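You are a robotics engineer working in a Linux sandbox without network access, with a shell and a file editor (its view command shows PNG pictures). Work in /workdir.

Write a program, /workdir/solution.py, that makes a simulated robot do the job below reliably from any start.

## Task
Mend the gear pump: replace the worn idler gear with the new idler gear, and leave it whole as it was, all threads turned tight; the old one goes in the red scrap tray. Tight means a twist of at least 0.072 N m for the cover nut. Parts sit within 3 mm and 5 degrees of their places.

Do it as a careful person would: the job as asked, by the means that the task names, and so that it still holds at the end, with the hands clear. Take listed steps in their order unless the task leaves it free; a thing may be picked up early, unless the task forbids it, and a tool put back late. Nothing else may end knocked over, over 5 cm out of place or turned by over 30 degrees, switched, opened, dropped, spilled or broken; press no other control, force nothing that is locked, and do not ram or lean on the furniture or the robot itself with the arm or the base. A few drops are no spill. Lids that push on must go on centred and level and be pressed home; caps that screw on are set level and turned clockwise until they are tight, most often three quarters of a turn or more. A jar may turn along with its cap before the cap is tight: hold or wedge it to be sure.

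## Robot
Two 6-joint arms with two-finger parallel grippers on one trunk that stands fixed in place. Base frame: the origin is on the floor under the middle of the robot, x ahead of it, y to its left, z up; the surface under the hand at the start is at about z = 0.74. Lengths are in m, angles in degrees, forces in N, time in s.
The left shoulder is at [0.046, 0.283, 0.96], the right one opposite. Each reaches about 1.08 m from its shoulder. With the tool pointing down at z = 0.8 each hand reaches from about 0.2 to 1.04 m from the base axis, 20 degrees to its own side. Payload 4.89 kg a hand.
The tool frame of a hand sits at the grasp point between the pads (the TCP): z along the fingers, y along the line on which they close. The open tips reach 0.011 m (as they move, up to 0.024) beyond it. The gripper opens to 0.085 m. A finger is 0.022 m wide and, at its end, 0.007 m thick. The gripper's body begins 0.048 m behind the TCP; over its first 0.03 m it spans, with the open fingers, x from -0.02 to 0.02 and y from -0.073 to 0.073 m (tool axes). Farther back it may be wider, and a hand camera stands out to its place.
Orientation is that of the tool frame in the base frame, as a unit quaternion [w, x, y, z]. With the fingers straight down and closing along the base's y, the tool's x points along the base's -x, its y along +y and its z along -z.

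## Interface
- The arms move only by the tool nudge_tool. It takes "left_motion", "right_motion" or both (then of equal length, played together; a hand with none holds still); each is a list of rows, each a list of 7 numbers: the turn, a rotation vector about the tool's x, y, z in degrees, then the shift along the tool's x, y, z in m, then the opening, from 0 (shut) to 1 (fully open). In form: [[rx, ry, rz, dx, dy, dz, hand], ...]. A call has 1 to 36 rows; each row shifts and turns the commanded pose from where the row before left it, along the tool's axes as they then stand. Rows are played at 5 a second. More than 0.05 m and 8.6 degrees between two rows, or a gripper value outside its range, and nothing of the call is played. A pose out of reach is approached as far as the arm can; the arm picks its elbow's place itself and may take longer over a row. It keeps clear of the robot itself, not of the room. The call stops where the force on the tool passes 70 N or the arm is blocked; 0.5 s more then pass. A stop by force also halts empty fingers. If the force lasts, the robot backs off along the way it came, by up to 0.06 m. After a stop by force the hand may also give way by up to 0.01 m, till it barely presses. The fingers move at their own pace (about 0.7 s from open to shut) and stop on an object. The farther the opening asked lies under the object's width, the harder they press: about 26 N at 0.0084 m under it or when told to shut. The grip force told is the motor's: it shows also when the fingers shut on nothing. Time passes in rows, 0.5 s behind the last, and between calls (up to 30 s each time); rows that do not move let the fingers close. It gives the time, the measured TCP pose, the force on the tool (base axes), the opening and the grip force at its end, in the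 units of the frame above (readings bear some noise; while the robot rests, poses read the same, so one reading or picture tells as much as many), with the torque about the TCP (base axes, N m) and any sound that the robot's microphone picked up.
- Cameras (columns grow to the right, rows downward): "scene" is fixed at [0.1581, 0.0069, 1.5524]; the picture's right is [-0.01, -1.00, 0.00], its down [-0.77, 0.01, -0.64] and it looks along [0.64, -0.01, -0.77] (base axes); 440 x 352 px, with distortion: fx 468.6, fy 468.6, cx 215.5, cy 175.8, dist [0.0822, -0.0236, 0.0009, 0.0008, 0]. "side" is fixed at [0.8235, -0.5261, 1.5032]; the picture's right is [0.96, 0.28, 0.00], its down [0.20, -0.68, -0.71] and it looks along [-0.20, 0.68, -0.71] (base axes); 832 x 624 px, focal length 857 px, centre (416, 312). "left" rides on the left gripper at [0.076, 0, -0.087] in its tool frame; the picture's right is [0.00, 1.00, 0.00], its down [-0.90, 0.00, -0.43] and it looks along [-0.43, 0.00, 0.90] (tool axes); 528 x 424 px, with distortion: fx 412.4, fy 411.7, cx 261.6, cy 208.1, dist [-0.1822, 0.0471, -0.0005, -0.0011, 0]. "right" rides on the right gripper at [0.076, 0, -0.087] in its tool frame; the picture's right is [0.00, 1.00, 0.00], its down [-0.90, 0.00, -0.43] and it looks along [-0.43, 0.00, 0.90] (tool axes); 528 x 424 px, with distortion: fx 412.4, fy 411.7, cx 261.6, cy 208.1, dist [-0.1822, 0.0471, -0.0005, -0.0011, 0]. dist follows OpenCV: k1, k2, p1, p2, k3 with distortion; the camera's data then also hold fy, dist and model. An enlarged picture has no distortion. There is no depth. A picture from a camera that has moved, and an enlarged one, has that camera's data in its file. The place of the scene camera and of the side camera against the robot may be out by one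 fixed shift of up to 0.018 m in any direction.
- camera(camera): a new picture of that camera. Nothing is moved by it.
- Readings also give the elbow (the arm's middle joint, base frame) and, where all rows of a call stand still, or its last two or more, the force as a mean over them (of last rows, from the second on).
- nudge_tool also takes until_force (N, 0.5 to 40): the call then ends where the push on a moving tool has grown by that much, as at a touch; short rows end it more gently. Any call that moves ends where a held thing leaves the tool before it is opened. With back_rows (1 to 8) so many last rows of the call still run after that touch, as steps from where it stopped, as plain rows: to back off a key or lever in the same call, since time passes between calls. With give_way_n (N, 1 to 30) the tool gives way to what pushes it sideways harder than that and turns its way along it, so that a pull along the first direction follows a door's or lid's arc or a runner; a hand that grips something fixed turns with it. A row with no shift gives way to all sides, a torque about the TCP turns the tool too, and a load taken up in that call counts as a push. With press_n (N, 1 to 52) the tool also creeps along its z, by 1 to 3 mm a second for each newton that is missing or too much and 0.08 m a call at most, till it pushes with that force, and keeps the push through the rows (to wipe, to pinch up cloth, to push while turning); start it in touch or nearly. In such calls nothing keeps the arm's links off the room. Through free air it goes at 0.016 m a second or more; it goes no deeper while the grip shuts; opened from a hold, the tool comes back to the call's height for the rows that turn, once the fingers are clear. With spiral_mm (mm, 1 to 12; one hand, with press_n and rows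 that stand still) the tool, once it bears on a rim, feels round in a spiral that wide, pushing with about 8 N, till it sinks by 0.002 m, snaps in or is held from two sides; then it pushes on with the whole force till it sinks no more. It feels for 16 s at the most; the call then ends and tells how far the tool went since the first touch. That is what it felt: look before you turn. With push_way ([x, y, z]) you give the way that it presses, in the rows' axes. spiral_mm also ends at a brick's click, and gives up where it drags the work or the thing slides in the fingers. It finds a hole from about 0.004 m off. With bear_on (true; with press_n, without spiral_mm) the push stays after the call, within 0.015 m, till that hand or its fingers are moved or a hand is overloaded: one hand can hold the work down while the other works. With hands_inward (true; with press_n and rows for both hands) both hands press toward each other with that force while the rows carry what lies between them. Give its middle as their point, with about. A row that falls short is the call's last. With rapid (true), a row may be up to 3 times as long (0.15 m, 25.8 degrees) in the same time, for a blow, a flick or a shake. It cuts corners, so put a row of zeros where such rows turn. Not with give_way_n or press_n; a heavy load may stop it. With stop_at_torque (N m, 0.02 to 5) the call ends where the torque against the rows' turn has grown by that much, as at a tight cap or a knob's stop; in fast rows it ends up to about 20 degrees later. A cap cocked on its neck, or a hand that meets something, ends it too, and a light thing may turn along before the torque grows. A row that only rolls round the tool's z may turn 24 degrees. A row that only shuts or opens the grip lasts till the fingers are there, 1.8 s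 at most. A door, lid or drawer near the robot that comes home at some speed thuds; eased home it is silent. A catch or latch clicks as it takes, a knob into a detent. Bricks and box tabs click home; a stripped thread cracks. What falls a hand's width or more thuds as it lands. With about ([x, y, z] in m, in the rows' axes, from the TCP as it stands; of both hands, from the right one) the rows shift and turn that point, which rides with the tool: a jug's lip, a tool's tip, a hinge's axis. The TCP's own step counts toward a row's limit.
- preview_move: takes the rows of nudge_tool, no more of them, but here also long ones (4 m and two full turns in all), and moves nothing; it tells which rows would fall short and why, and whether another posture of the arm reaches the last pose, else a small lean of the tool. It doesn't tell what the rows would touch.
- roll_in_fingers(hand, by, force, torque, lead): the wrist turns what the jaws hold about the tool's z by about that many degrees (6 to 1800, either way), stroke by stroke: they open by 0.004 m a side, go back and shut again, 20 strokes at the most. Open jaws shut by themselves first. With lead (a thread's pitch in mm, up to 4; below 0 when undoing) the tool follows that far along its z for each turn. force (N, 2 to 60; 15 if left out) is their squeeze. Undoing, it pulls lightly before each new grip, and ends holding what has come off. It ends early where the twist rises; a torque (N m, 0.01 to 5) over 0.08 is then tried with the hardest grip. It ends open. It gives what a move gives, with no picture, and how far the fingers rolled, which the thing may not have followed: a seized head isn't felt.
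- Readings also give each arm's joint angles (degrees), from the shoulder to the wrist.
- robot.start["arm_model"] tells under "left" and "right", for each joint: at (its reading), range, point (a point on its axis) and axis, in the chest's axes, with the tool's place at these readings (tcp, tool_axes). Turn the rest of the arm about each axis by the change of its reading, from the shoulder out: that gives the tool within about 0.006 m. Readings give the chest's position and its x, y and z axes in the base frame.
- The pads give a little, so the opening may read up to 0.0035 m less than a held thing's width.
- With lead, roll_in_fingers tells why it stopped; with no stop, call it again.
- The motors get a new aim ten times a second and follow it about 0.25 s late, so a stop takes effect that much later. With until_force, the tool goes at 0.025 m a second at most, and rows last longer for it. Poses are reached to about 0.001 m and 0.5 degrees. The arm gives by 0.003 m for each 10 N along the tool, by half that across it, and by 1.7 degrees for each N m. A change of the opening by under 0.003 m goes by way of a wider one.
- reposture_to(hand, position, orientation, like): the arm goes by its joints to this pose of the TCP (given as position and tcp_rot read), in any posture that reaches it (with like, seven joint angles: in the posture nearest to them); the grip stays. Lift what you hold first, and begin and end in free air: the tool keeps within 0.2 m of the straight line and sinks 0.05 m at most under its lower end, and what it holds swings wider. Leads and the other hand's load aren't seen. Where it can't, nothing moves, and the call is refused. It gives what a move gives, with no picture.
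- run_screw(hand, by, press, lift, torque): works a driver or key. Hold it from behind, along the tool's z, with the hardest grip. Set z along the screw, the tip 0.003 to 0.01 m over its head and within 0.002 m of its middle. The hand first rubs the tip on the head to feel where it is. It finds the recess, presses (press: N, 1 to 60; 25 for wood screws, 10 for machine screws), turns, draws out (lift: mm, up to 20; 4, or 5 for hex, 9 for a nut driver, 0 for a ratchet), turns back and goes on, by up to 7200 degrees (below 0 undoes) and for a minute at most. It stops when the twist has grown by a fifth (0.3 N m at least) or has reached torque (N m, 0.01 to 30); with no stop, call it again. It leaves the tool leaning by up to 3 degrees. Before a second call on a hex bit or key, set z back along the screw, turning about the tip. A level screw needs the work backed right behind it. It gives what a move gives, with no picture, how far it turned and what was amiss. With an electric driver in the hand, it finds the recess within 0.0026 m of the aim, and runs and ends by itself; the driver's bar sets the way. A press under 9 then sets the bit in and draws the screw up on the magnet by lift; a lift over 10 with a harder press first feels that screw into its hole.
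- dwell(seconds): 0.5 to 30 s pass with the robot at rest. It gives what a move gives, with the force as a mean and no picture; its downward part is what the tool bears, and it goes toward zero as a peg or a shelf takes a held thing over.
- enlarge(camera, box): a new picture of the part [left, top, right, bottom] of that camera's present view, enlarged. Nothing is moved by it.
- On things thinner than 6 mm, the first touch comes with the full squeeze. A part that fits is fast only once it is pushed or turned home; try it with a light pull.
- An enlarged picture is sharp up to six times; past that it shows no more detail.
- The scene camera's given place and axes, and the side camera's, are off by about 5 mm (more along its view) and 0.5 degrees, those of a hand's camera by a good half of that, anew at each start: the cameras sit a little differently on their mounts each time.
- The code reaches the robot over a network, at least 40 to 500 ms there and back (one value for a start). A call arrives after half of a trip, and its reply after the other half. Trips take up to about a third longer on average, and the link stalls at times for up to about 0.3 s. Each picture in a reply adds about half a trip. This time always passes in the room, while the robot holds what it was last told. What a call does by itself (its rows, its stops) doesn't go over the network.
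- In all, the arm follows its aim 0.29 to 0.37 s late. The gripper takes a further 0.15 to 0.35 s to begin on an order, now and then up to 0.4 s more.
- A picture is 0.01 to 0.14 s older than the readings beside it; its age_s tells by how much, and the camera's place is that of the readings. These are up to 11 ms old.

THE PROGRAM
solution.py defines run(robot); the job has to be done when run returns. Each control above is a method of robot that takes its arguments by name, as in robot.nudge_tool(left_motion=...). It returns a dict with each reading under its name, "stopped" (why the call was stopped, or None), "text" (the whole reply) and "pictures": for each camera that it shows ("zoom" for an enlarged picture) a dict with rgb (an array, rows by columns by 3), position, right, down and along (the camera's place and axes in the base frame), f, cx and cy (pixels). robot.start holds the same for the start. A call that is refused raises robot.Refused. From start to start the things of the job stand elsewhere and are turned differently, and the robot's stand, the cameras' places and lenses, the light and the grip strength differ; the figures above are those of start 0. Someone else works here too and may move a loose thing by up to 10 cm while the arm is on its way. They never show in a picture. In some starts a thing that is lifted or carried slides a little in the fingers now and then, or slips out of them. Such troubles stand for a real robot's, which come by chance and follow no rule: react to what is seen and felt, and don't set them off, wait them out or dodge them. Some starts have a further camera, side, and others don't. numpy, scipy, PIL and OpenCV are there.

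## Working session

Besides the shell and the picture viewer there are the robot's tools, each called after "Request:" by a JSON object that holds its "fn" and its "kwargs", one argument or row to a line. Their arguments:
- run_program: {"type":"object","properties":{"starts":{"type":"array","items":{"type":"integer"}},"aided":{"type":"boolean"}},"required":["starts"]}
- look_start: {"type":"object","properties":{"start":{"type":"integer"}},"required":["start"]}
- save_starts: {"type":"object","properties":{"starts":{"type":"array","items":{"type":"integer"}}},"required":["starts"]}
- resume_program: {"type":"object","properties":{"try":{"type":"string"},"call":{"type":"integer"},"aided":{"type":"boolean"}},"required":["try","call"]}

Start 0 reads:
time_s: 0.0
left_position: [0.5786, 0.2318, 1.0542]
left_tcp_rot: [0.0, 0.0, 1.0, 0.0]
left_wrist_force: [0.2, -0.2, 0.9]
left_ft_torque: [0.0, 0.02, 0.02]
left_gripper_width: 0.0849
left_finger_force: 0.0
left_joint angles: [5.9, 7.1, 0.0, 95.5, 102.6, 90.0, 5.9]
left_elbow: [0.1108, 0.4087, 1.382]
right_position: [0.6698, -0.2474, 1.0419]
right_tcp_rot: [0.0, 0.0, 1.0, 0.0]
right_wrist_force: [0.4, 0.6, 0.9]
right_ft_torque: [0.0, 0.0, -0.01]
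right_gripper_width: 0.0853
right_finger_force: 0.0
right_joint angles: [3.6, 18.6, 0.0, 83.1, 101.6, 90.0, 3.6]
right_elbow: [0.1951, -0.4046, 1.3614]
chest position: [0.0, 0.0, 0.96]
chest axes: [[1.0, 0.0002, 0.0], [-0.0002, 1.0, 0.0], [0.0, 0.0, 1.0]]
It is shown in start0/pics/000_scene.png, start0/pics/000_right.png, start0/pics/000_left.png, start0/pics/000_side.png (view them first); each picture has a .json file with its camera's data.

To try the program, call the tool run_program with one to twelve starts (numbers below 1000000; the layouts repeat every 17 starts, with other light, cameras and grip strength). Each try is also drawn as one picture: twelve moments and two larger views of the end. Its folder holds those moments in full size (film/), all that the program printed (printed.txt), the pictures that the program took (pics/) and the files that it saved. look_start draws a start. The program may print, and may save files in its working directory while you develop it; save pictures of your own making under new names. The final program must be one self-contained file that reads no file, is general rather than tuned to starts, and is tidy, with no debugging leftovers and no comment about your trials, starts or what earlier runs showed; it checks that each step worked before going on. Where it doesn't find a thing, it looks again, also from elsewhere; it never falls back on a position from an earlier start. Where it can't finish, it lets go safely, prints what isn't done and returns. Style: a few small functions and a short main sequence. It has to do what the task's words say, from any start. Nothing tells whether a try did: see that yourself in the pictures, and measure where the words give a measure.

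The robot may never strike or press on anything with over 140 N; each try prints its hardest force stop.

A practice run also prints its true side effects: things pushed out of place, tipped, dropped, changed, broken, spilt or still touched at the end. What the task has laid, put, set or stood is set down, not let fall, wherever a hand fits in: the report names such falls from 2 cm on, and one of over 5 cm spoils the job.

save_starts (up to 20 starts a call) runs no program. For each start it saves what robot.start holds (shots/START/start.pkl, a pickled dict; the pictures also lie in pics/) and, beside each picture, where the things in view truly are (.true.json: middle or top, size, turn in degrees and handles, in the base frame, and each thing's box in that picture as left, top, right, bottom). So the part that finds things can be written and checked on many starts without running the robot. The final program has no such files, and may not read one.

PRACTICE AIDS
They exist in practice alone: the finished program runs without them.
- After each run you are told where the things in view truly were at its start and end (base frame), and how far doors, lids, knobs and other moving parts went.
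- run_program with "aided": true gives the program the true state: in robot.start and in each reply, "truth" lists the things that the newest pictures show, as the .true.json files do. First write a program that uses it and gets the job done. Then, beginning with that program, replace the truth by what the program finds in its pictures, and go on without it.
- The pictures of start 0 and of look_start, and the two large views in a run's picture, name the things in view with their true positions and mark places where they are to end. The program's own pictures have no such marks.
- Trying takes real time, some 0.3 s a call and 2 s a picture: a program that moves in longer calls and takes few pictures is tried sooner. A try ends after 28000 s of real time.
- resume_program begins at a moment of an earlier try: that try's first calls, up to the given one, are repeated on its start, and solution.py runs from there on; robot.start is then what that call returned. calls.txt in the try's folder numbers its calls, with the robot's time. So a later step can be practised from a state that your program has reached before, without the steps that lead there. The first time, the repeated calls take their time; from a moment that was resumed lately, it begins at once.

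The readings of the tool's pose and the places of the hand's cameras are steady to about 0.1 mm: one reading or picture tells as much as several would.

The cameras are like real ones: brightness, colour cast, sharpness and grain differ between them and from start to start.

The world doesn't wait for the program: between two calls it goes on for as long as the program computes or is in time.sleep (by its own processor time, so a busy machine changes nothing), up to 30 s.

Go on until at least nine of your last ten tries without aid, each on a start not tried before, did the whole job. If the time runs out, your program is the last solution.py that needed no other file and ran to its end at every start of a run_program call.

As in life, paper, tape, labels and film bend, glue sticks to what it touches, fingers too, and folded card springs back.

```bash
cd /workdir; ls -laR . | head -60; nproc; free -g; python3 -V; python3 -c "import cv2, scipy, numpy; print(cv2.__version__, scipy.__version__, numpy.__version__)"
```

```text
.:
total 16
drwxr-xr-x  4 agent agent 4096 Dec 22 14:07 .
drwxr-xr-x 22 root  root  4096 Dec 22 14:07 ..
drwxr-xr-x  2 agent agent 4096 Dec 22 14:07 pics
drwxr-xr-x  3 agent agent 4096 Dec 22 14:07 start0

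./pics:
total 8
drwxr-xr-x 2 agent agent 4096 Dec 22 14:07 .
drwxr-xr-x 4 agent agent 4096 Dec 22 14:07 ..

./start0:
total 12
drwxr-xr-x 3 agent agent 4096 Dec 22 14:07 .
drwxr-xr-x 4 agent agent 4096 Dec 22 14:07 ..
drwxr-xr-x 2 agent agent 4096 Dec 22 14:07 pics

./start0/pics:
total 1392
drwxr-xr-x 2 agent agent   4096 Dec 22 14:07 .
drwxr-xr-x 3 agent agent   4096 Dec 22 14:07 ..
-rw-r--r-- 1 agent agent    275 Jan  1  1970 000_left.json
-rw-r--r-- 1 agent agent 279430 Jan  1  1970 000_left.png
-rw-r--r-- 1 agent agent    276 Jan  1  1970 000_right.json
-rw-r--r-- 1 agent agent 246440 Jan  1  1970 000_right.png
-rw-r--r-- 1 agent agent    277 Jan  1  1970 000_scene.json
-rw-r--r-- 1 agent agent 214988 Jan  1  1970 000_scene.png
-rw-r--r-- 1 agent agent    196 Jan  1  1970 000_side.json
-rw-r--r-- 1 agent agent 650370 Jan  1  1970 000_side.png
2
               total        used        free      shared  buff/cache   available
Mem:               3           0           3           0           0           3
Swap:              0           0           0
Python 3.13.15
4.12.0 1.16.1 2.3.5
```

View /workdir/start0/pics/000_scene.png

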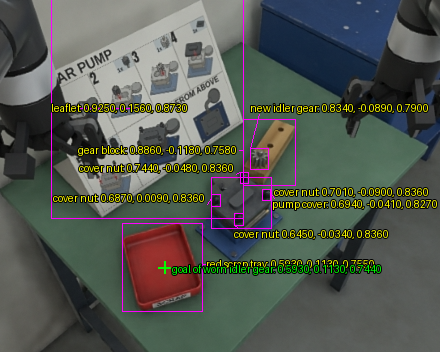

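View /workdir/start0/pics/000_side.png

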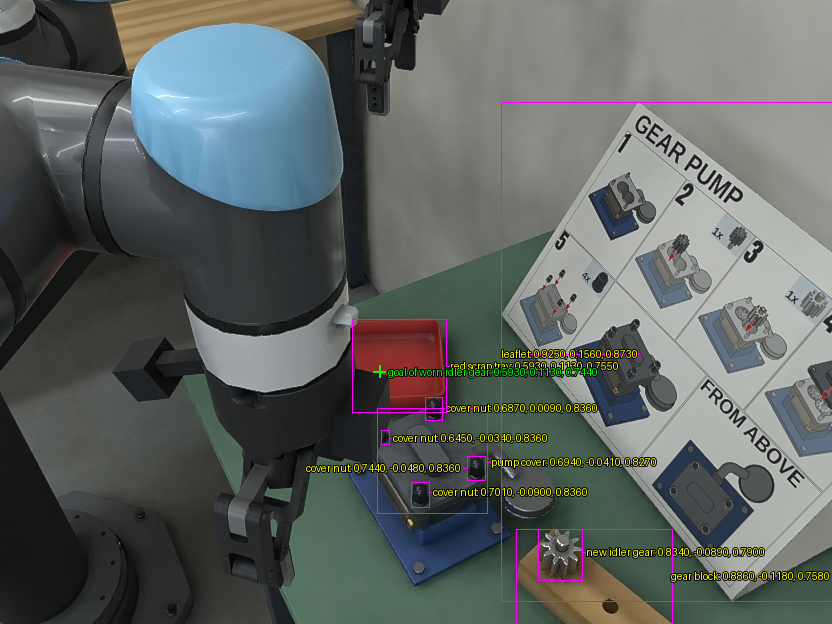

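View /workdir/start0/pics/000_left.png

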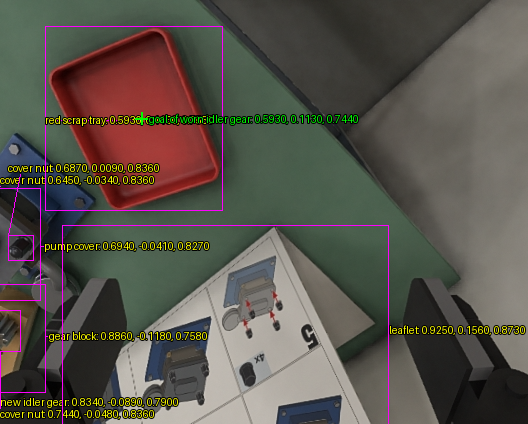

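View /workdir/start0/pics/000_right.png

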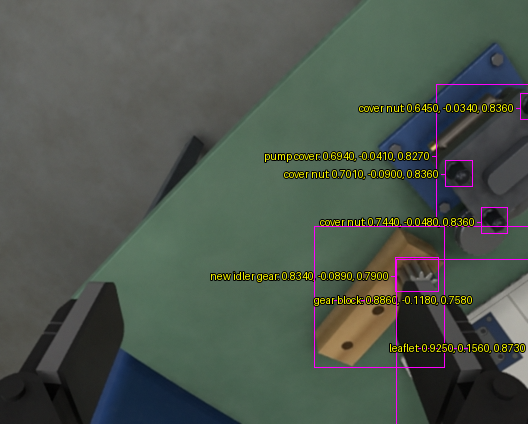

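Request:
{"fn": "save_starts", "kwargs": {
  "starts": [0,1,2,3,4,5,6,7,8,9,10,11,12,13,14,15,16]
}}

```text
shots/0: start.pkl, pics/000_scene.true.json, pics/000_right.true.json, pics/000_left.true.json, pics/000_side.true.json
shots/1: start.pkl, pics/000_scene.true.json, pics/000_right.true.json, pics/000_left.true.json, pics/000_side.true.json
shots/2: start.pkl, pics/000_scene.true.json, pics/000_right.true.json, pics/000_left.true.json, pics/000_side.true.json
shots/3: start.pkl, pics/000_scene.true.json, pics/000_right.true.json, pics/000_left.true.json, pics/000_side.true.json
shots/4: start.pkl, pics/000_scene.true.json, pics/000_right.true.json, pics/000_left.true.json, pics/000_side.true.json
shots/5: start.pkl, pics/000_scene.true.json, pics/000_right.true.json, pics/000_left.true.json, pics/000_side.true.json
shots/6: start.pkl, pics/000_scene.true.json, pics/000_right.true.json, pics/000_left.true.json, pics/000_side.true.json
shots/7: start.pkl, pics/000_scene.true.json, pics/000_right.true.json, pics/000_left.true.json, pics/000_side.true.json
shots/8: start.pkl, pics/000_scene.true.json, pics/000_right.true.json, pics/000_left.true.json, pics/000_side.true.json
shots/9: start.pkl, pics/000_scene.true.json, pics/000_right.true.json, pics/000_left.true.json, pics/000_side.true.json
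shots/10: start.pkl, pics/000_scene.true.json, pics/000_right.true.json, pics/000_left.true.json, pics/000_side.true.json
shots/11: start.pkl, pics/000_scene.true.json, pics/000_right.true.json, pics/000_left.true.json, pics/000_side.true.json
shots/12: start.pkl, pics/000_scene.true.json, pics/000_right.true.json, pics/000_left.true.json, pics/000_side.true.json
shots/13: start.pkl, pics/000_scene.true.json, pics/000_right.true.json, pics/000_left.true.json, pics/000_side.true.json
shots/14: start.pkl, pics/000_scene.true.json, pics/000_right.true.json, pics/000_left.true.json, pics/000_side.true.json
shots/15: start.pkl, pics/000_scene.true.json, pics/000_right.true.json, pics/000_left.true.json, pics/000_side.true.json
shots/16: start.pkl, pics/000_scene.true.json, pics/000_right.true.json, pics/000_left.true.json, pics/000_side.true.json
```

```bash
cd /workdir; cat start0/pics/*.json; ls -R shots | head -40; ls pics | head
```

```text
{"position": [0.5012, 0.2314, 1.1409], "right": [-0.0005, 1.0, 0.0001], "down": [0.9025, 0.0004, 0.4308], "along": [0.4308, 0.0002, -0.9025], "f": 412.4, "cx": 261.6, "cy": 208.1, "fy": 411.7, "dist": [-0.1822, 0.0471, -0.0005, -0.0011, 0], "model": "radial", "age_s": 0.107}{"position": [0.5939, -0.2464, 1.1282], "right": [-0.0008, 1.0, 0.0006], "down": [0.9022, 0.0006, 0.4313], "along": [0.4313, 0.0008, -0.9022], "f": 412.4, "cx": 261.6, "cy": 208.1, "fy": 411.7, "dist": [-0.1822, 0.0471, -0.0005, -0.0011, 0], "model": "radial", "age_s": 0.124}{"position": [0.1581, 0.0069, 1.5524], "right": [-0.0146, -0.9999, 0.0], "down": [-0.7714, 0.0112, -0.6363], "along": [0.6362, -0.0093, -0.7715], "f": 468.6, "cx": 215.5, "cy": 175.8, "fy": 468.6, "dist": [0.0822, -0.0236, 0.0009, 0.0008, 0], "model": "radial", "age_s": 0.126}{"position": [0.8235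, -0.5261, 1.5032], "right": [0.9608, 0.2773, 0.0], "down": [0.196, -0.6793, -0.7072], "along": [-0.1961, 0.6795, -0.707], "f": 857.2, "cx": 416.0, "cy": 312.0, "age_s": 0.136}shots:
0
1
10
11
12
13
14
15
16
2
3
4
5
6
7
8
9

shots/0:
pics
start.pkl

shots/0/pics:
000_left.json
000_left.png
000_left.true.json
000_right.json
000_right.png
000_right.true.json
000_scene.json
000_scene.png
000_scene.true.json
000_side.json
000_side.png
000_side.true.json

shots/1:
pics
start.pkl
```

```bash
cd /workdir; cat shots/0/pics/000_scene.true.json; echo; python3 -c "
import pickle
s=pickle.load(open('shots/0/start.pkl','rb'))
for k,v in s.items():
    if k=='pictures':
        for c,p in v.items(): print(c,{a:(b.shape if a=='rgb' else b) for a,b in p.items()})
    else: print(k,repr(v))
"
```

```text
{"time_s": 0.0, "things": [{"name": "new idler gear", "centre": [0.834, -0.089, 0.79], "size": [0.037, 0.036, 0.052], "yaw": -29.0, "tilt": 0, "foot_top_z": [0.764, 0.816], "box": [250, 148, 268, 169]}, {"name": "pump cover", "centre": [0.694, -0.041, 0.827], "size": [0.098, 0.078, 0.019], "yaw": -45.0, "tilt": 0, "foot_top_z": [0.818, 0.837], "box": [211, 177, 271, 228]}, {"name": "cover nut", "centre": [0.645, -0.034, 0.836], "size": [0.016, 0.016, 0.02], "yaw": -45.0, "tilt": 0, "foot_top_z": [0.826, 0.846], "box": [234, 213, 243, 225]}, {"name": "cover nut", "centre": [0.687, 0.009, 0.836], "size": [0.016, 0.016, 0.02], "yaw": -45.0, "tilt": 0, "foot_top_z": [0.826, 0.846], "box": [211, 194, 220, 206]}, {"name": "cover nut", "centre": [0.701, -0.09, 0.836], "size": [0.016, 0.016, 0.02], "yaw": -45.0, "tilt": 0, "foot_top_z": [0.826, 0.846], "box": [262, 189, 270, 200]}, {"name": "cover nut", "centre": [0.744, -0.048, 0.836], "size": [0.016, 0.016, 0.02], "yaw": -45.0, "tilt": 0, "foot_top_z":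 [0.826, 0.846], "box": [240, 172, 248, 183]}, {"name": "scrap", "top": [0.593, 0.113, 0.744], "size": [0.114, 0.144], "yaw": -72.0}, {"name": "red scrap tray", "centre": [0.593, 0.113, 0.755], "size": [0.12, 0.15, 0.03], "yaw": -72.0, "tilt": 0, "foot_top_z": [0.74, 0.77], "box": [122, 223, 202, 311]}, {"name": "gear block", "centre": [0.886, -0.118, 0.758], "size": [0.17, 0.05, 0.036], "yaw": -29.0, "tilt": 0, "foot_top_z": [0.74, 0.776], "box": [243, 119, 295, 185]}, {"name": "leaflet", "centre": [0.925, 0.156, 0.873], "size": [0.42, 0.193, 0.265], "yaw": -47.0, "tilt": 0, "foot_top_z": [0.74, 1.005], "box": [51, -1, 243, 218]}]}
stopped None
text 'time_s: 0.0\nleft_position: [0.5786, 0.2318, 1.0542]\nleft_tcp_rot: [0.0, 0.0, 1.0, 0.0]\nleft_wrist_force: [0.2, -0.2, 0.9]\nleft_ft_torque: [0.0, 0.02, 0.02]\nleft_gripper_width: 0.0849\nleft_finger_force: 0.0\nleft_joint angles: [5.9, 7.1, 0.0, 95.5, 102.6, 90.0, 5.9]\nleft_elbow: [0.1108, 0.4087, 1.382]\nright_position: [0.6698, -0.2474, 1.0419]\nright_tcp_rot: [0.0, 0.0, 1.0, 0.0]\nright_wrist_force: [0.4, 0.6, 0.9]\nright_ft_torque: [0.0, 0.0, -0.01]\nright_gripper_width: 0.0853\nright_finger_force: 0.0\nright_joint angles: [3.6, 18.6, 0.0, 83.1, 101.6, 90.0, 3.6]\nright_elbow: [0.1951, -0.4046, 1.3614]\nchest position: [0.0, 0.0, 0.96]\nchest axes: [[1.0, 0.0002, 0.0], [-0.0002, 1.0, 0.0], [0.0, 0.0, 1.0]]'
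time_s 0.0
left_position [0.5786, 0.2318, 1.0542]
left_tcp_rot [0.0, 0.0, 1.0, 0.0]
left_wrist_force [0.2, -0.2, 0.9]
left_ft_torque [0.0, 0.02, 0.02]
left_gripper_width 0.0849
left_finger_force 0.0
left_joint angles [5.9, 7.1, 0.0, 95.5, 102.6, 90.0, 5.9]
left_elbow [0.1108, 0.4087, 1.382]
right_position [0.6698, -0.2474, 1.0419]
right_tcp_rot [0.0, 0.0, 1.0, 0.0]
right_wrist_force [0.4, 0.6, 0.9]
right_ft_torque [0.0, 0.0, -0.01]
right_gripper_width 0.0853
right_finger_force 0.0
right_joint angles [3.6, 18.6, 0.0, 83.1, 101.6, 90.0, 3.6]
right_elbow [0.1951, -0.4046, 1.3614]
chest position [0.0, 0.0, 0.96]
chest axes [[1.0, 0.0002, 0.0], [-0.0002, 1.0, 0.0], [0.0, 0.0, 1.0]]
scene {'position': array([0.1581, 0.0069, 1.5524]), 'right': array([-0.0146, -0.9999,  0.    ]), 'down': array([-0.7714,  0.0112, -0.6363]), 'along': array([ 0.6362, -0.0093, -0.7715]), 'f': 468.6, 'cx': 215.5, 'cy': 175.8, 'fy': 468.6, 'dist': array([ 0.0822, -0.0236,  0.0009,  0.0008,  0.    ]), 'model': 'radial', 'age_s': 0.126, 'rgb': (352, 440, 3)}
right {'position': array([ 0.5939, -0.2464,  1.1282]), 'right': array([-8.e-04,  1.e+00,  6.e-04]), 'down': array([9.022e-01, 6.000e-04, 4.313e-01]), 'along': array([ 4.313e-01,  8.000e-04, -9.022e-01]), 'f': 412.4, 'cx': 261.6, 'cy': 208.1, 'fy': 411.7, 'dist': array([-0.1822,  0.0471, -0.0005, -0.0011,  0.    ]), 'model': 'radial', 'age_s': 0.124, 'rgb': (424, 528, 3)}
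left {'position': array([0.5012, 0.2314, 1.1409]), 'right': array([-5.e-04,  1.e+00,  1.e-04]), 'down': array([9.025e-01, 4.000e-04, 4.308e-01]), 'along': array([ 4.308e-01,  2.000e-04, -9.025e-01]), 'f': 412.4, 'cx': 261.6, 'cy': 208.1, 'fy': 411.7, 'dist': array([-0.1822,  0.0471, -0.0005, -0.0011,  0.    ]), 'model': 'radial', 'age_s': 0.107, 'rgb': (424, 528, 3)}
side {'position': array([ 0.8235, -0.5261,  1.5032]), 'right': array([0.9608, 0.2773, 0.    ]), 'down': array([ 0.196 , -0.6793, -0.7072]), 'along': array([-0.1961,  0.6795, -0.707 ]), 'f': 857.2, 'cx': 416.0, 'cy': 312.0, 'age_s': 0.136, 'rgb': (624, 832, 3)}
arm_model {'left': {'at': [5.9, 7.09, 0.0, 95.48, 102.58, 90.0, 5.91], 'range': [[-170.0, 170.0], [-95.0, 112.0], [0.0, 0.0], [2.0, 164.0], [-66.0, 273.0], [-170.0, 170.0], [-175.0, 175.0]], 'point': [[0.06, 0.42, 0.0], [0.0458, 0.2827, 0.0], [0.0458, 0.2827, 0.0], [0.1115, 0.4076, 0.4217], [0.4921, 0.3683, 0.3364], [0.479, 0.242, 0.3364], [0.5785, 0.2317, 0.2364]], 'axis': [[0.0, 0.0, -1.0], [0.1028, 0.9947, 0.0], [0.0, 0.0, 0.0], [0.1028, 0.9947, 0.0], [-0.1028, -0.9947, 0.0], [0.9947, -0.1028, 0.0], [0.0, 0.0, 1.0]], 'slides': [False, False, False, False, False, False, False], 'tcp': [0.5785, 0.2317, 0.0943], 'tool_axes': [[-1.0, -0.0002, 0.0], [-0.0002, 1.0, 0.0], [0.0, 0.0, -1.0]]}, 'right': {'at': [3.57, 18.56, 0.0, 83.06, 101.64, 89.99, 3.56], 'range': [[-170.0, 170.0], [-95.0, 112.0], [0.0, 0.0], [2.0, 164.0], [-66.0, 273.0], [-170.0, 170.0], [-175.0, 175.0]], 'point': [[0.06, -0.42, 0.0], [0.0514, -0.2823, 0.0], [0.0514, -0.2823, 0.0], [0.1946, -0.4046, 0.4029], [0.5778, -0.3807, 0.324], [0.5699, -0.2539, 0.324], [0.6697, -0.2476, 0.224]], 'axis': [[0.0, 0.0, 1.0], [-0.0623, 0.9981, 0.0], [0.0, 0.0, 0.0], [-0.0623, 0.9981, 0.0], [0.0623, -0.9981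, 0.0], [-0.9981, -0.0623, -0.0004], [0.0004, 0.0003, -1.0]], 'slides': [False, False, False, False, False, False, False], 'tcp': [0.6698, -0.2476, 0.082], 'tool_axes': [[-1.0, -0.0002, -0.0004], [-0.0002, 1.0, 0.0003], [0.0004, 0.0003, -1.0]]}}
```

```bash
cd /workdir; mkdir -p w; python3 -c "
import pickle, numpy as np
from PIL import Image
ims=[]
for i in range(17):
    s=pickle.load(open(f'shots/{i}/start.pkl','rb'))
    print(i, list(s['pictures']), s['pictures']['scene']['rgb'].shape, s['left_position'], s['right_position'], s['chest position'], s['pictures']['scene']['position'])
    ims.append(s['pictures']['scene']['rgb'])
W=Image.new('RGB',(440*4,352*3))
for i in range(12): W.paste(Image.fromarray(ims[i]),(440*(i%4),352*(i//4)))
W.save('w/scenes.png')
"
```

```text
0 ['scene', 'right', 'left', 'side'] (352, 440, 3) [0.5786, 0.2318, 1.0542] [0.6698, -0.2474, 1.0419] [0.0, 0.0, 0.96] [0.1581 0.0069 1.5524]
1 ['scene', 'right', 'left', 'side'] (352, 440, 3) [0.6614, 0.2618, 1.0741] [0.5233, -0.2013, 1.1158] [-0.0, -0.0001, 0.9601] [ 0.6598 -0.6466  1.4387]
2 ['scene', 'right', 'left', 'side'] (352, 440, 3) [0.4072, 0.528, 1.031] [0.3805, 0.0765, 1.1083] [-0.0, -0.0, 0.9602] [1.201  0.0074 1.3491]
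3 ['scene', 'right', 'left', 'side'] (352, 440, 3) [0.4136, 0.581, 1.0642] [0.5596, 0.0298, 1.0528] [0.0002, 0.0, 0.96] [1.1432 0.0448 1.3602]
4 ['scene', 'right', 'left', 'side'] (352, 440, 3) [0.5295, 0.1841, 1.0912] [0.54, -0.2593, 1.1087] [-0.0, -0.0001, 0.9599] [0.1468 0.0547 1.5258]
5 ['scene', 'right', 'left', 'side'] (352, 440, 3) [0.4241, 0.6405, 1.0472] [0.5592, 0.0347, 1.0407] [-0.0001, -0.0001, 0.9599] [ 0.1817 -0.1245  1.565 ]
6 ['scene', 'right', 'left', 'side'] (352, 440, 3) [0.5335, 0.1715, 1.0671] [0.6664, -0.4017, 1.0895] [-0.0002, -0.0001, 0.9601] [-0.1072 -0.0871  1.3751]
7 ['scene', 'right', 'left', 'side'] (352, 440, 3) [0.6452, 0.1935, 1.0822] [0.6022, -0.2556, 1.067] [0.0001, 0.0001, 0.96] [ 0.1101 -0.0314  1.5127]
8 ['scene', 'right', 'left', 'side'] (352, 440, 3) [0.5157, 0.3148, 1.0503] [0.5456, -0.128, 1.0736] [-0.0001, -0.0, 0.9599] [ 0.7647 -0.5137  1.3484]
9 ['scene', 'right', 'left', 'side'] (352, 440, 3) [0.3468, 0.5271, 1.0731] [0.5593, 0.0397, 1.0851] [-0.0001, -0.0001, 0.9602] [ 0.0704 -0.0935  1.432 ]
10 ['scene', 'right', 'left', 'side'] (352, 440, 3) [0.6247, 0.2426, 1.0611] [0.5286, -0.1863, 1.0638] [0.0001, -0.0001, 0.9601] [ 0.7183 -0.6983  1.3428]
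11 ['scene', 'right', 'left', 'side'] (352, 440, 3) [0.4538, 0.5799, 1.0509] [0.3831, 0.0625, 1.0825] [-0.0001, 0.0001, 0.96] [1.3255 0.4326 1.4992]
12 ['scene', 'right', 'left', 'side'] (352, 440, 3) [0.4251, 0.4876, 1.0262] [0.5604, 0.0076, 1.0578] [-0.0, 0.0, 0.96] [1.1199 0.0234 1.5475]
13 ['scene', 'right', 'left', 'side'] (352, 440, 3) [0.4514, 0.5291, 1.0308] [0.4712, 0.0513, 1.0864] [0.0001, -0.0001, 0.96] [ 1.0159 -0.0721  1.4533]
14 ['scene', 'right', 'left', 'side'] (352, 440, 3) [0.3786, 0.5233, 1.0966] [0.5552, 0.0773, 1.0218] [-0.0, 0.0, 0.9598] [0.1609 0.0064 1.4977]
15 ['scene', 'right', 'left', 'side'] (352, 440, 3) [0.4326, 0.5604, 1.033] [0.4739, 0.0223, 1.1062] [-0.0001, 0.0, 0.96] [ 1.1574 -0.0282  1.348 ]
16 ['scene', 'right', 'left', 'side'] (352, 440, 3) [0.5792, 0.291, 1.0597] [0.4893, -0.2736, 1.0601] [0.0, 0.0001, 0.9601] [ 0.659  -0.6109  1.4999]
```

View /workdir/w/scenes.png

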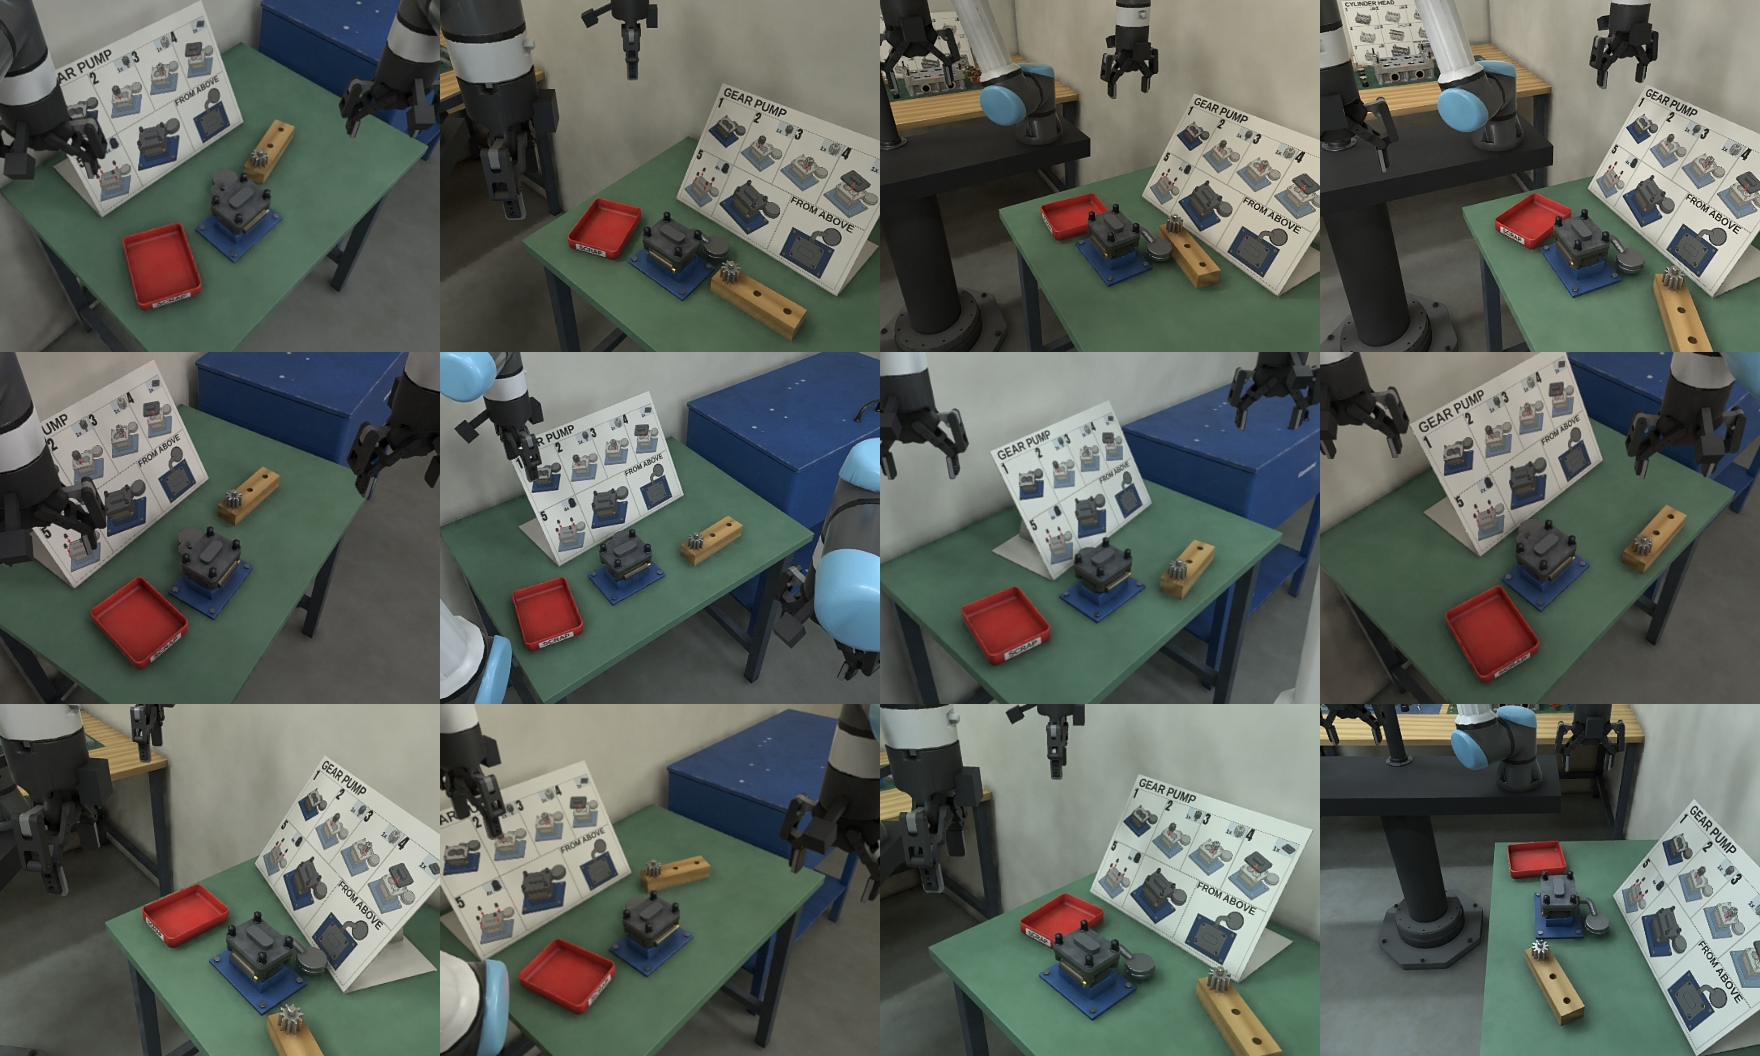

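```bash
cd /workdir; python3 -c "
import json,glob
for i in range(17):
    T={}
    for f in glob.glob(f'shots/{i}/pics/*.true.json'):
        for t in json.load(open(f))['things']:
            T[(t['name'],tuple(t.get('centre',t.get('top'))))]=t
    print('--',i)
    for k in sorted(T): 
        t=T[k]
        if t['name']!='scrap': print('  ',t['name'],k[1],t['size'],t['yaw'])
" | head -190
```

```text
-- 0
   cover nut (0.645, -0.034, 0.836) [0.016, 0.016, 0.02] -45.0
   cover nut (0.687, 0.009, 0.836) [0.016, 0.016, 0.02] -45.0
   cover nut (0.701, -0.09, 0.836) [0.016, 0.016, 0.02] -45.0
   cover nut (0.744, -0.048, 0.836) [0.016, 0.016, 0.02] -45.0
   gear block (0.886, -0.118, 0.758) [0.17, 0.05, 0.036] -29.0
   leaflet (0.925, 0.156, 0.873) [0.42, 0.193, 0.265] -47.0
   new idler gear (0.834, -0.089, 0.79) [0.037, 0.036, 0.052] -29.0
   pump cover (0.694, -0.041, 0.827) [0.098, 0.078, 0.019] -45.0
   red scrap tray (0.593, 0.113, 0.755) [0.12, 0.15, 0.03] -72.0
-- 1
   cover nut (0.68, 0.001, 0.836) [0.016, 0.016, 0.02] -45.0
   cover nut (0.723, 0.044, 0.836) [0.016, 0.016, 0.02] -45.0
   cover nut (0.737, -0.055, 0.836) [0.016, 0.016, 0.02] -45.0
   cover nut (0.779, -0.013, 0.836) [0.016, 0.016, 0.02] -45.0
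   leaflet (0.972, 0.121, 0.873) [0.42, 0.193, 0.265] -48.0
   new idler gear (0.837, -0.071, 0.79) [0.037, 0.036, 0.052] -43.0
   pump cover (0.73, -0.006, 0.827) [0.098, 0.078, 0.019] -45.0
   red scrap tray (0.59, 0.103, 0.755) [0.12, 0.15, 0.03] -24.0
-- 2
   cover nut (0.58, 0.332, 0.836) [0.016, 0.016, 0.02] 0.0
   cover nut (0.58, 0.392, 0.836) [0.016, 0.016, 0.02] 0.0
   cover nut (0.66, 0.332, 0.836) [0.016, 0.016, 0.02] 0.0
   cover nut (0.66, 0.392, 0.836) [0.016, 0.016, 0.02] 0.0
   gear block (0.702, 0.5, 0.758) [0.17, 0.05, 0.036] -10.0
   leaflet (0.655, 0.666, 0.873) [0.42, 0.193, 0.265] 4.0
   new idler gear (0.643, 0.511, 0.79) [0.037, 0.036, 0.052] -10.0
   pump cover (0.62, 0.362, 0.827) [0.098, 0.078, 0.019] 0.0
   red scrap tray (0.463, 0.351, 0.755) [0.12, 0.15, 0.03] -4.0
-- 3
   cover nut (0.53, 0.382, 0.836) [0.016, 0.016, 0.02] 0.0
   cover nut (0.53, 0.442, 0.836) [0.016, 0.016, 0.02] 0.0
   cover nut (0.61, 0.382, 0.836) [0.016, 0.016, 0.02] 0.0
   cover nut (0.61, 0.442, 0.836) [0.016, 0.016, 0.02] 0.0
   leaflet (0.533, 0.681, 0.873) [0.42, 0.193, 0.265] 3.0
   new idler gear (0.715, 0.524, 0.79) [0.037, 0.036, 0.052] -25.0
   pump cover (0.57, 0.412, 0.827) [0.098, 0.078, 0.019] 0.0
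   red scrap tray (0.409, 0.381, 0.755) [0.12, 0.15, 0.03] 27.0
-- 4
   cover nut (0.645, -0.034, 0.836) [0.016, 0.016, 0.02] -45.0
   cover nut (0.687, 0.008, 0.836) [0.016, 0.016, 0.02] -45.0
   cover nut (0.701, -0.091, 0.836) [0.016, 0.016, 0.02] -45.0
   cover nut (0.744, -0.048, 0.836) [0.016, 0.016, 0.02] -45.0
   new idler gear (0.867, -0.125, 0.79) [0.037, 0.036, 0.052] -51.0
   pump cover (0.694, -0.041, 0.827) [0.098, 0.078, 0.019] -45.0
   red scrap tray (0.621, 0.11, 0.755) [0.12, 0.15, 0.03] -57.0
-- 5
   cover nut (0.53, 0.482, 0.836) [0.016, 0.016, 0.02] 0.0
   cover nut (0.53, 0.542, 0.836) [0.016, 0.016, 0.02] 0.0
   cover nut (0.61, 0.482, 0.836) [0.016, 0.016, 0.02] 0.0
   cover nut (0.61, 0.542, 0.836) [0.016, 0.016, 0.02] 0.0
   leaflet (0.657, 0.746, 0.873) [0.42, 0.193, 0.265] 5.0
   new idler gear (0.743, 0.468, 0.79) [0.037, 0.036, 0.052] 4.0
   pump cover (0.57, 0.512, 0.827) [0.098, 0.078, 0.019] 0.0
   red scrap tray (0.368, 0.516, 0.755) [0.12, 0.15, 0.03] -13.0
-- 6
   cover nut (0.574, -0.105, 0.836) [0.016, 0.016, 0.02] -45.0
   cover nut (0.617, -0.062, 0.836) [0.016, 0.016, 0.02] -45.0
   cover nut (0.631, -0.161, 0.836) [0.016, 0.016, 0.02] -45.0
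   cover nut (0.673, -0.119, 0.836) [0.016, 0.016, 0.02] -45.0
   gear block (0.682, -0.3, 0.758) [0.17, 0.05, 0.036] -35.0
   new idler gear (0.633, -0.266, 0.79) [0.037, 0.036, 0.052] -35.0
   pump cover (0.624, -0.112, 0.827) [0.098, 0.078, 0.019] -45.0
   red scrap tray (0.523, 0.076, 0.755) [0.12, 0.15, 0.03] -57.0
-- 7
   cover nut (0.61, -0.069, 0.836) [0.016, 0.016, 0.02] -45.0
   cover nut (0.652, -0.027, 0.836) [0.016, 0.016, 0.02] -45.0
   cover nut (0.666, -0.126, 0.836) [0.016, 0.016, 0.02] -45.0
   cover nut (0.709, -0.083, 0.836) [0.016, 0.016, 0.02] -45.0
   gear block (0.73, -0.31, 0.758) [0.17, 0.05, 0.036] -42.0
   leaflet (0.92, -0.019, 0.873) [0.42, 0.193, 0.265] -45.0
   new idler gear (0.685, -0.27, 0.79) [0.037, 0.036, 0.052] -42.0
   pump cover (0.659, -0.076, 0.827) [0.098, 0.078, 0.019] -45.0
   red scrap tray (0.521, 0.028, 0.755) [0.12, 0.15, 0.03] -59.0
-- 8
   cover nut (0.716, 0.037, 0.836) [0.016, 0.016, 0.02] -45.0
   cover nut (0.758, 0.079, 0.836) [0.016, 0.016, 0.02] -45.0
   cover nut (0.772, -0.02, 0.836) [0.016, 0.016, 0.02] -45.0
   cover nut (0.815, 0.023, 0.836) [0.016, 0.016, 0.02] -45.0
   gear block (0.848, -0.151, 0.758) [0.17, 0.05, 0.036] -64.0
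   new idler gear (0.822, -0.097, 0.79) [0.037, 0.036, 0.052] -64.0
   pump cover (0.765, 0.03, 0.827) [0.098, 0.078, 0.019] -45.0
   red scrap tray (0.606, 0.157, 0.755) [0.12, 0.15, 0.03] -45.0
-- 9
   cover nut (0.53, 0.332, 0.836) [0.016, 0.016, 0.02] 0.0
   cover nut (0.53, 0.392, 0.836) [0.016, 0.016, 0.02] 0.0
   cover nut (0.61, 0.332, 0.836) [0.016, 0.016, 0.02] 0.0
   cover nut (0.61, 0.392, 0.836) [0.016, 0.016, 0.02] 0.0
   leaflet (0.517, 0.675, 0.873) [0.42, 0.193, 0.265] -2.0
   new idler gear (0.726, 0.498, 0.79) [0.037, 0.036, 0.052] -25.0
   pump cover (0.57, 0.362, 0.827) [0.098, 0.078, 0.019] 0.0
   red scrap tray (0.39, 0.419, 0.755) [0.12, 0.15, 0.03] 13.0
-- 10
   cover nut (0.645, -0.034, 0.836) [0.016, 0.016, 0.02] -45.0
   cover nut (0.687, 0.008, 0.836) [0.016, 0.016, 0.02] -45.0
   cover nut (0.701, -0.091, 0.836) [0.016, 0.016, 0.02] -45.0
   cover nut (0.744, -0.048, 0.836) [0.016, 0.016, 0.02] -45.0
   leaflet (0.898, 0.188, 0.873) [0.42, 0.193, 0.265] -47.0
   new idler gear (0.922, -0.076, 0.79) [0.037, 0.036, 0.052] -72.0
   pump cover (0.694, -0.041, 0.827) [0.098, 0.078, 0.019] -45.0
   red scrap tray (0.633, 0.133, 0.755) [0.12, 0.15, 0.03] -36.0
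-- 11
   cover nut (0.58, 0.482, 0.836) [0.016, 0.016, 0.02] 0.0
   cover nut (0.58, 0.542, 0.836) [0.016, 0.016, 0.02] 0.0
   cover nut (0.66, 0.482, 0.836) [0.016, 0.016, 0.02] 0.0
   cover nut (0.66, 0.542, 0.836) [0.016, 0.016, 0.02] 0.0
   leaflet (0.749, 0.79, 0.873) [0.42, 0.193, 0.265] 11.0
   new idler gear (0.766, 0.464, 0.79) [0.037, 0.036, 0.052] 23.0
   pump cover (0.62, 0.512, 0.827) [0.098, 0.078, 0.019] 0.0
   red scrap tray (0.422, 0.465, 0.755) [0.12, 0.15, 0.03] 6.0
-- 12
   cover nut (0.58, 0.332, 0.836) [0.016, 0.016, 0.02] 0.0
   cover nut (0.58, 0.392, 0.836) [0.016, 0.016, 0.02] 0.0
   cover nut (0.66, 0.332, 0.836) [0.016, 0.016, 0.02] 0.0
   cover nut (0.66, 0.392, 0.836) [0.016, 0.016, 0.02] 0.0
   leaflet (0.724, 0.674, 0.873) [0.42, 0.193, 0.265] -3.0
   new idler gear (0.812, 0.427, 0.79) [0.037, 0.036, 0.052] 23.0
   pump cover (0.62, 0.362, 0.827) [0.098, 0.078, 0.019] 0.0
   red scrap tray (0.45, 0.382, 0.755) [0.12, 0.15, 0.03] 6.0
-- 13
   cover nut (0.58, 0.432, 0.836) [0.016, 0.016, 0.02] 0.0
   cover nut (0.58, 0.492, 0.836) [0.016, 0.016, 0.02] 0.0
   cover nut (0.66, 0.432, 0.836) [0.016, 0.016, 0.02] 0.0
   cover nut (0.66, 0.492, 0.836) [0.016, 0.016, 0.02] 0.0
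   leaflet (0.603, 0.768, 0.873) [0.42, 0.193, 0.265] -5.0
   new idler gear (0.785, 0.492, 0.79) [0.037, 0.036, 0.052] -5.0
   pump cover (0.62, 0.462, 0.827) [0.098, 0.078, 0.019] 0.0
   red scrap tray (0.411, 0.469, 0.755) [0.12, 0.15, 0.03] -8.0
-- 14
   cover nut (0.58, 0.382, 0.836) [0.016, 0.016, 0.02] 0.0
   cover nut (0.58, 0.442, 0.836) [0.016, 0.016, 0.02] 0.0
   cover nut (0.66, 0.382, 0.836) [0.016, 0.016, 0.02] 0.0
   cover nut (0.66, 0.442, 0.836) [0.016, 0.016, 0.02] 0.0
   leaflet (0.586, 0.664, 0.873) [0.42, 0.193, 0.265] -9.0
   new idler gear (0.768, 0.472, 0.79) [0.037, 0.036, 0.052] -6.0
   pump cover (0.62, 0.412, 0.827) [0.098, 0.078, 0.019] 0.0
   red scrap tray (0.454, 0.399, 0.755) [0.12, 0.15, 0.03] 0.0
-- 15
   cover nut (0.53, 0.382, 0.836) [0.016, 0.016, 0.02] 0.0
   cover nut (0.53, 0.442, 0.836) [0.016, 0.016, 0.02] 0.0
   cover nut (0.61, 0.382, 0.836) [0.016, 0.016, 0.02] 0.0
   cover nut (0.61, 0.442, 0.836) [0.016, 0.016, 0.02] 0.0
   leaflet (0.591, 0.646, 0.873) [0.42, 0.193, 0.265] -3.0
   new idler gear (0.763, 0.402, 0.79) [0.037, 0.036, 0.052] -17.0
   pump cover (0.57, 0.412, 0.827) [0.098, 0.078, 0.019] 0.0
   red scrap tray (0.398, 0.412, 0.755) [0.12, 0.15, 0.03] -9.0
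-- 16
   cover nut (0.645, -0.034, 0.836) [0.016, 0.016, 0.02] -45.0
   cover nut (0.687, 0.009, 0.836) [0.016, 0.016, 0.02] -45.0
   cover nut (0.701, -0.09, 0.836) [0.016, 0.016, 0.02] -45.0
   cover nut (0.744, -0.048, 0.836) [0.016, 0.016, 0.02] -45.0
   new idler gear (0.828, -0.121, 0.79) [0.037, 0.036, 0.052] -78.0
   pump cover (0.694, -0.041, 0.827) [0.098, 0.078, 0.019] -45.0
   red scrap tray (0.554, 0.081, 0.755) [0.12, 0.15, 0.03] -28.0
```

```bash
cd /workdir; cat > solution.py <<'EOF'
import numpy as np
from PIL import Image
def run(robot):
    print(robot.start.get('truth'))
    print([m for m in dir(robot) if not m.startswith('_')])
    for i,(cam,box) in enumerate([('scene',[230,70,440,300]),('scene',[250,90,350,180]),('scene',[330,110,440,220]),('scene',[235,150,345,250]),('scene',[320,190,420,290]),('scene',[180,195,310,310]),('scene',[260,245,375,345])]):
        r=robot.enlarge(camera=cam,box=box)
        print(r['text'])
        print({k:(v if k!='rgb' else v.shape) for k,v in r['pictures']['zoom'].items()})
    print(r.keys())
    print(r.get('truth'))
EOF
```

```text
(no output)
```

Request:
{"fn": "run_program", "kwargs": {
  "starts": [1],
  "aided": true
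}}

```text
start 1: the program ran to its end; ended at 3 s after 7 calls; force stops 0; side effects: none; picture: runs/002_start1/film.png
truly, at the start (base frame, m): new idler gear middle [0.837, -0.071, 0.79], turned -43.0 degrees; pump cover middle [0.73, -0.006, 0.827], turned -45.0 degrees; cover nut middle [0.68, 0.001, 0.836], turned -45.0 degrees; cover nut middle [0.723, 0.044, 0.836], turned -45.0 degrees; cover nut middle [0.737, -0.055, 0.836], turned -45.0 degrees; cover nut middle [0.779, -0.013, 0.836], turned -45.0 degrees; scrap top [0.59, 0.103, 0.744], turned -24.0 degrees; red scrap tray middle [0.59, 0.103, 0.755], turned -24.0 degrees; leaflet middle [0.972, 0.121, 0.873], turned -48.0 degrees
truly, at the end (base frame, m): new idler gear middle [0.837, -0.071, 0.79], turned -43.0 degrees; pump cover middle [0.73, -0.006, 0.827], turned -45.0 degrees; cover nut middle [0.68, 0.001, 0.836], turned -45.0 degrees; cover nut middle [0.723, 0.044, 0.836], turned -45.0 degrees; cover nut middle [0.737, -0.055, 0.836], turned -45.0 degrees; cover nut middle [0.779, -0.013, 0.836], turned -45.0 degrees; scrap top [0.59, 0.103, 0.744], turned -24.0 degrees; red scrap tray middle [0.59, 0.103, 0.755], turned -24.0 degrees; leaflet middle [0.972, 0.121, 0.873], turned -48.0 degrees
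position': array([ 0.6598, -0.6466,  1.4387]), 'right': array([ 0.9988, -0.0493,  0.    ]), 'down': array([-0.0295, -0.5968, -0.8019]), 'along': array([ 0.0395,  0.8009, -0.5975]), 'f': 1550.5, 'cx': -40.3, 'cy': 90.6, 'age_s': 0.122, 'rgb': (351, 440, 3)}
3.54 times; it has an f, cx and cy of its own
{'position': array([ 0.6598, -0.6466,  1.4387]), 'right': array([ 0.9988, -0.0493,  0.    ]), 'down': array([-0.0295, -0.5968, -0.8019]), 'along': array([ 0.0395,  0.8009, -0.5975]), 'f': 1560.6, 'cx': -318.8, 'cy': -49.2, 'age_s': 0.126, 'rgb': (351, 440, 3)}
3.08 times; it has an f, cx and cy of its own
{'position': array([ 0.6598, -0.6466,  1.4387]), 'right': array([ 0.9988, -0.0493,  0.    ]), 'down': array([-0.0295, -0.5968, -0.8019]), 'along': array([ 0.0395,  0.8009, -0.5975]), 'f': 1357.4, 'cx': 129.7, 'cy': -58.9, 'age_s': 0.108, 'rgb': (351, 440, 3)}
3.55 times; it has an f, cx and cy of its own
{'position': array([ 0.6598, -0.6466,  1.4387]), 'right': array([ 0.9988, -0.0493,  0.    ]), 'down': array([-0.0295, -0.5968, -0.8019]), 'along': array([ 0.0395,  0.8009, -0.5975]), 'f': 1567.0, 'cx': -137.7, 'cy': -242.8, 'age_s': 0.136, 'rgb': (351, 440, 3)}
dict_keys(['stopped', 'text', '3.55 times; it has an f, cx and cy of its own', 'truth', 'pictures'])
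[{'name': 'new idler gear', 'centre': [0.837, -0.071, 0.79], 'size': [0.037, 0.036, 0.052], 'yaw': -43.0, 'tilt': 0, 'foot_top_z': [0.764, 0.816]}, {'name': 'pump cover', 'centre': [0.73, -0.006, 0.827], 'size': [0.098, 0.078, 0.019], 'yaw': -45.0, 'tilt': 0, 'foot_top_z': [0.818, 0.837]}, {'name': 'cover nut', 'centre': [0.68, 0.001, 0.836], 'size': [0.016, 0.016, 0.02], 'yaw': -45.0, 'tilt': 0, 'foot_top_z': [0.826, 0.846]}, {'name': 'cover nut', 'centre': [0.723, 0.044, 0.836], 'size': [0.016, 0.016, 0.02], 'yaw': -45.0, 'tilt': 0, 'foot_top_z': [0.826, 0.846]}, {'name': 'cover nut', 'centre': [0.737, -0.055, 0.836], 'size': [0.016, 0.016, 0.02], 'yaw': -45.0, 'tilt': 0, 'foot_top_z': [0.826, 0.846]}, {'name': 'cover nut', 'centre': [0.779, -0.013, 0.836], 'size': [0.016, 0.016, 0.02], 'yaw': -45.0, 'tilt': 0, 'foot_top_z': [0.826, 0.846]}, {'name': 'scrap', 'top': [0.59, 0.103, 0.744], 'size': [0.114, 0.144], 'yaw': -24.0}, {'name': 'red scrap tray', 'centre': [0.59, 0.103, 0.755], 'size': [0.12, 0.15, 0.03], 'yaw': -24.0, 'tilt': 0, 'foot_top_z': [0.74, 0.77]}, {'name': 'leaflet', 'centre': [0.972, 0.121, 0.873], 'size': [0.42, 0.193, 0.265], 'yaw': -48.0, 'tilt': 0, 'foot_top_z': [0.74, 1.005]}]
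```

```bash
cd /workdir; ls -R runs/002_start1 | head -60; head -c 2500 runs/002_start1/printed.txt; cat runs/002_start1/calls.txt
cat > w/mont.py <<'EOF'
import sys
from PIL import Image
out=sys.argv[1]; n=int(sys.argv[2]); sc=float(sys.argv[3]); fs=sys.argv[4:]
ims=[Image.open(f).convert('RGB') for f in fs]
ims=[i.resize((int(i.width*sc),int(i.height*sc)),Image.LANCZOS) for i in ims]
w=max(i.width for i in ims); h=max(i.height for i in ims)
W=Image.new('RGB',(w*n,h*((len(ims)+n-1)//n)))
for k,i in enumerate(ims): W.paste(i,(w*(k%n),h*(k//n)))
W.save(out)
EOF
python3 w/mont.py w/m.png 3 1.4 $(ls runs/002_start1/pics/*zoom*.png | tail -6)
```

```text
runs/002_start1:
calls.txt
film
film.png
pics
printed.txt
solution.py

runs/002_start1/film:
00_0s.png
01_0s.png
02_0s.png
03_0s.png
04_0s.png
05_0s.png
06_3s.png
07_3s.png
08_3s.png
09_3s.png
10_3s.png
11_3s.png

runs/002_start1/pics:
000_left.json
000_left.png
000_right.json
000_right.png
000_scene.json
000_scene.png
000_side.json
000_side.png
001_zoom.json
001_zoom.png
002_zoom.json
002_zoom.png
003_zoom.json
003_zoom.png
004_zoom.json
004_zoom.png
005_zoom.json
005_zoom.png
006_zoom.json
006_zoom.png
007_zoom.json
007_zoom.png
[{'name': 'new idler gear', 'centre': [0.837, -0.071, 0.79], 'size': [0.037, 0.036, 0.052], 'yaw': -43.0, 'tilt': 0, 'foot_top_z': [0.764, 0.816]}, {'name': 'pump cover', 'centre': [0.73, -0.006, 0.827], 'size': [0.098, 0.078, 0.019], 'yaw': -45.0, 'tilt': 0, 'foot_top_z': [0.818, 0.837]}, {'name': 'cover nut', 'centre': [0.68, 0.001, 0.836], 'size': [0.016, 0.016, 0.02], 'yaw': -45.0, 'tilt': 0, 'foot_top_z': [0.826, 0.846]}, {'name': 'cover nut', 'centre': [0.723, 0.044, 0.836], 'size': [0.016, 0.016, 0.02], 'yaw': -45.0, 'tilt': 0, 'foot_top_z': [0.826, 0.846]}, {'name': 'cover nut', 'centre':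 [0.737, -0.055, 0.836], 'size': [0.016, 0.016, 0.02], 'yaw': -45.0, 'tilt': 0, 'foot_top_z': [0.826, 0.846]}, {'name': 'cover nut', 'centre': [0.779, -0.013, 0.836], 'size': [0.016, 0.016, 0.02], 'yaw': -45.0, 'tilt': 0, 'foot_top_z': [0.826, 0.846]}, {'name': 'scrap', 'top': [0.59, 0.103, 0.744], 'size': [0.114, 0.144], 'yaw': -24.0}, {'name': 'red scrap tray', 'centre': [0.59, 0.103, 0.755], 'size': [0.12, 0.15, 0.03], 'yaw': -24.0, 'tilt': 0, 'foot_top_z': [0.74, 0.77]}, {'name': 'leaflet', 'centre': [0.972, 0.121, 0.873], 'size': [0.42, 0.193, 0.265], 'yaw': -48.0, 'tilt': 0, 'foot_top_z': [0.74, 1.005]}]
['Refused', 'start']
1.53 times; it has an f, cx and cy of its own
{'position': array([ 0.6598, -0.6466,  1.4387]), 'right': array([ 0.9988, -0.0493,  0.    ]), 'down': array([-0.0295, -0.5968, -0.8019]), 'along': array([ 0.0395,  0.8009, -0.5975]), 'f': 676.3, 'cx': 98.6, 'cy': 161.6, 'age_s': 0.113, 'rgb': (351, 440, 3)}
3.91 times; it has an f, cx and cy of its own
{'position': array([ 0.6598, -0.6466,  1.4387]), 'right': array([ 0.9988, -0.0493,  0.    ]), 'down': array([-0.0295, -0.5968, -0.8019]), 'along': array([ 0.0395,  0.8009, -0.5975]), 'f': 1723.3, 'cx': -107.9, 'cy': 334.2, 'age_s': 0.132, 'rgb': (351, 440, 3)}
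3.21 times; it has an f, cx and cy of its own
{'position': array([ 0.6598, -0.6466,  1.4387]), 'right': array([ 0.9988, -0.0493,  0.    ]), 'down': array([-0.0295, -0.5968, -0.8019]), 'along': array([ 0.0395,  0.8009, -0.5975]), 'f': 1415.5, 'cx': -274.5, 'cy': 209.9, 'age_s': 0.127, 'rgb': (351, 440, 3)}
3.52 times; it has an f, cx and cy of its own
{'position': array([ 0.6598, -0.6466,  1.4387]), 'right': array([ 0.9988, -0.0493,  0.    ]), 'down': array([-0.0295, -0.5968, -0.8019]), 'along': array([ 0.0395,  0.8009, -0.5975]), 'f': 1550.5, 'cx': -40.3, 'cy': 90.6, 'age_s': 0.122, 'rgb': (351, 440, 3)}
3.54 times; it has an f, cx and cy 1 0.2 s enlarge
2 0.6 s enlarge
3 1.0 s enlarge
4 1.5 s enlarge
5 1.9 s enlarge
6 2.4 s enlarge
7 2.8 s enlarge
```

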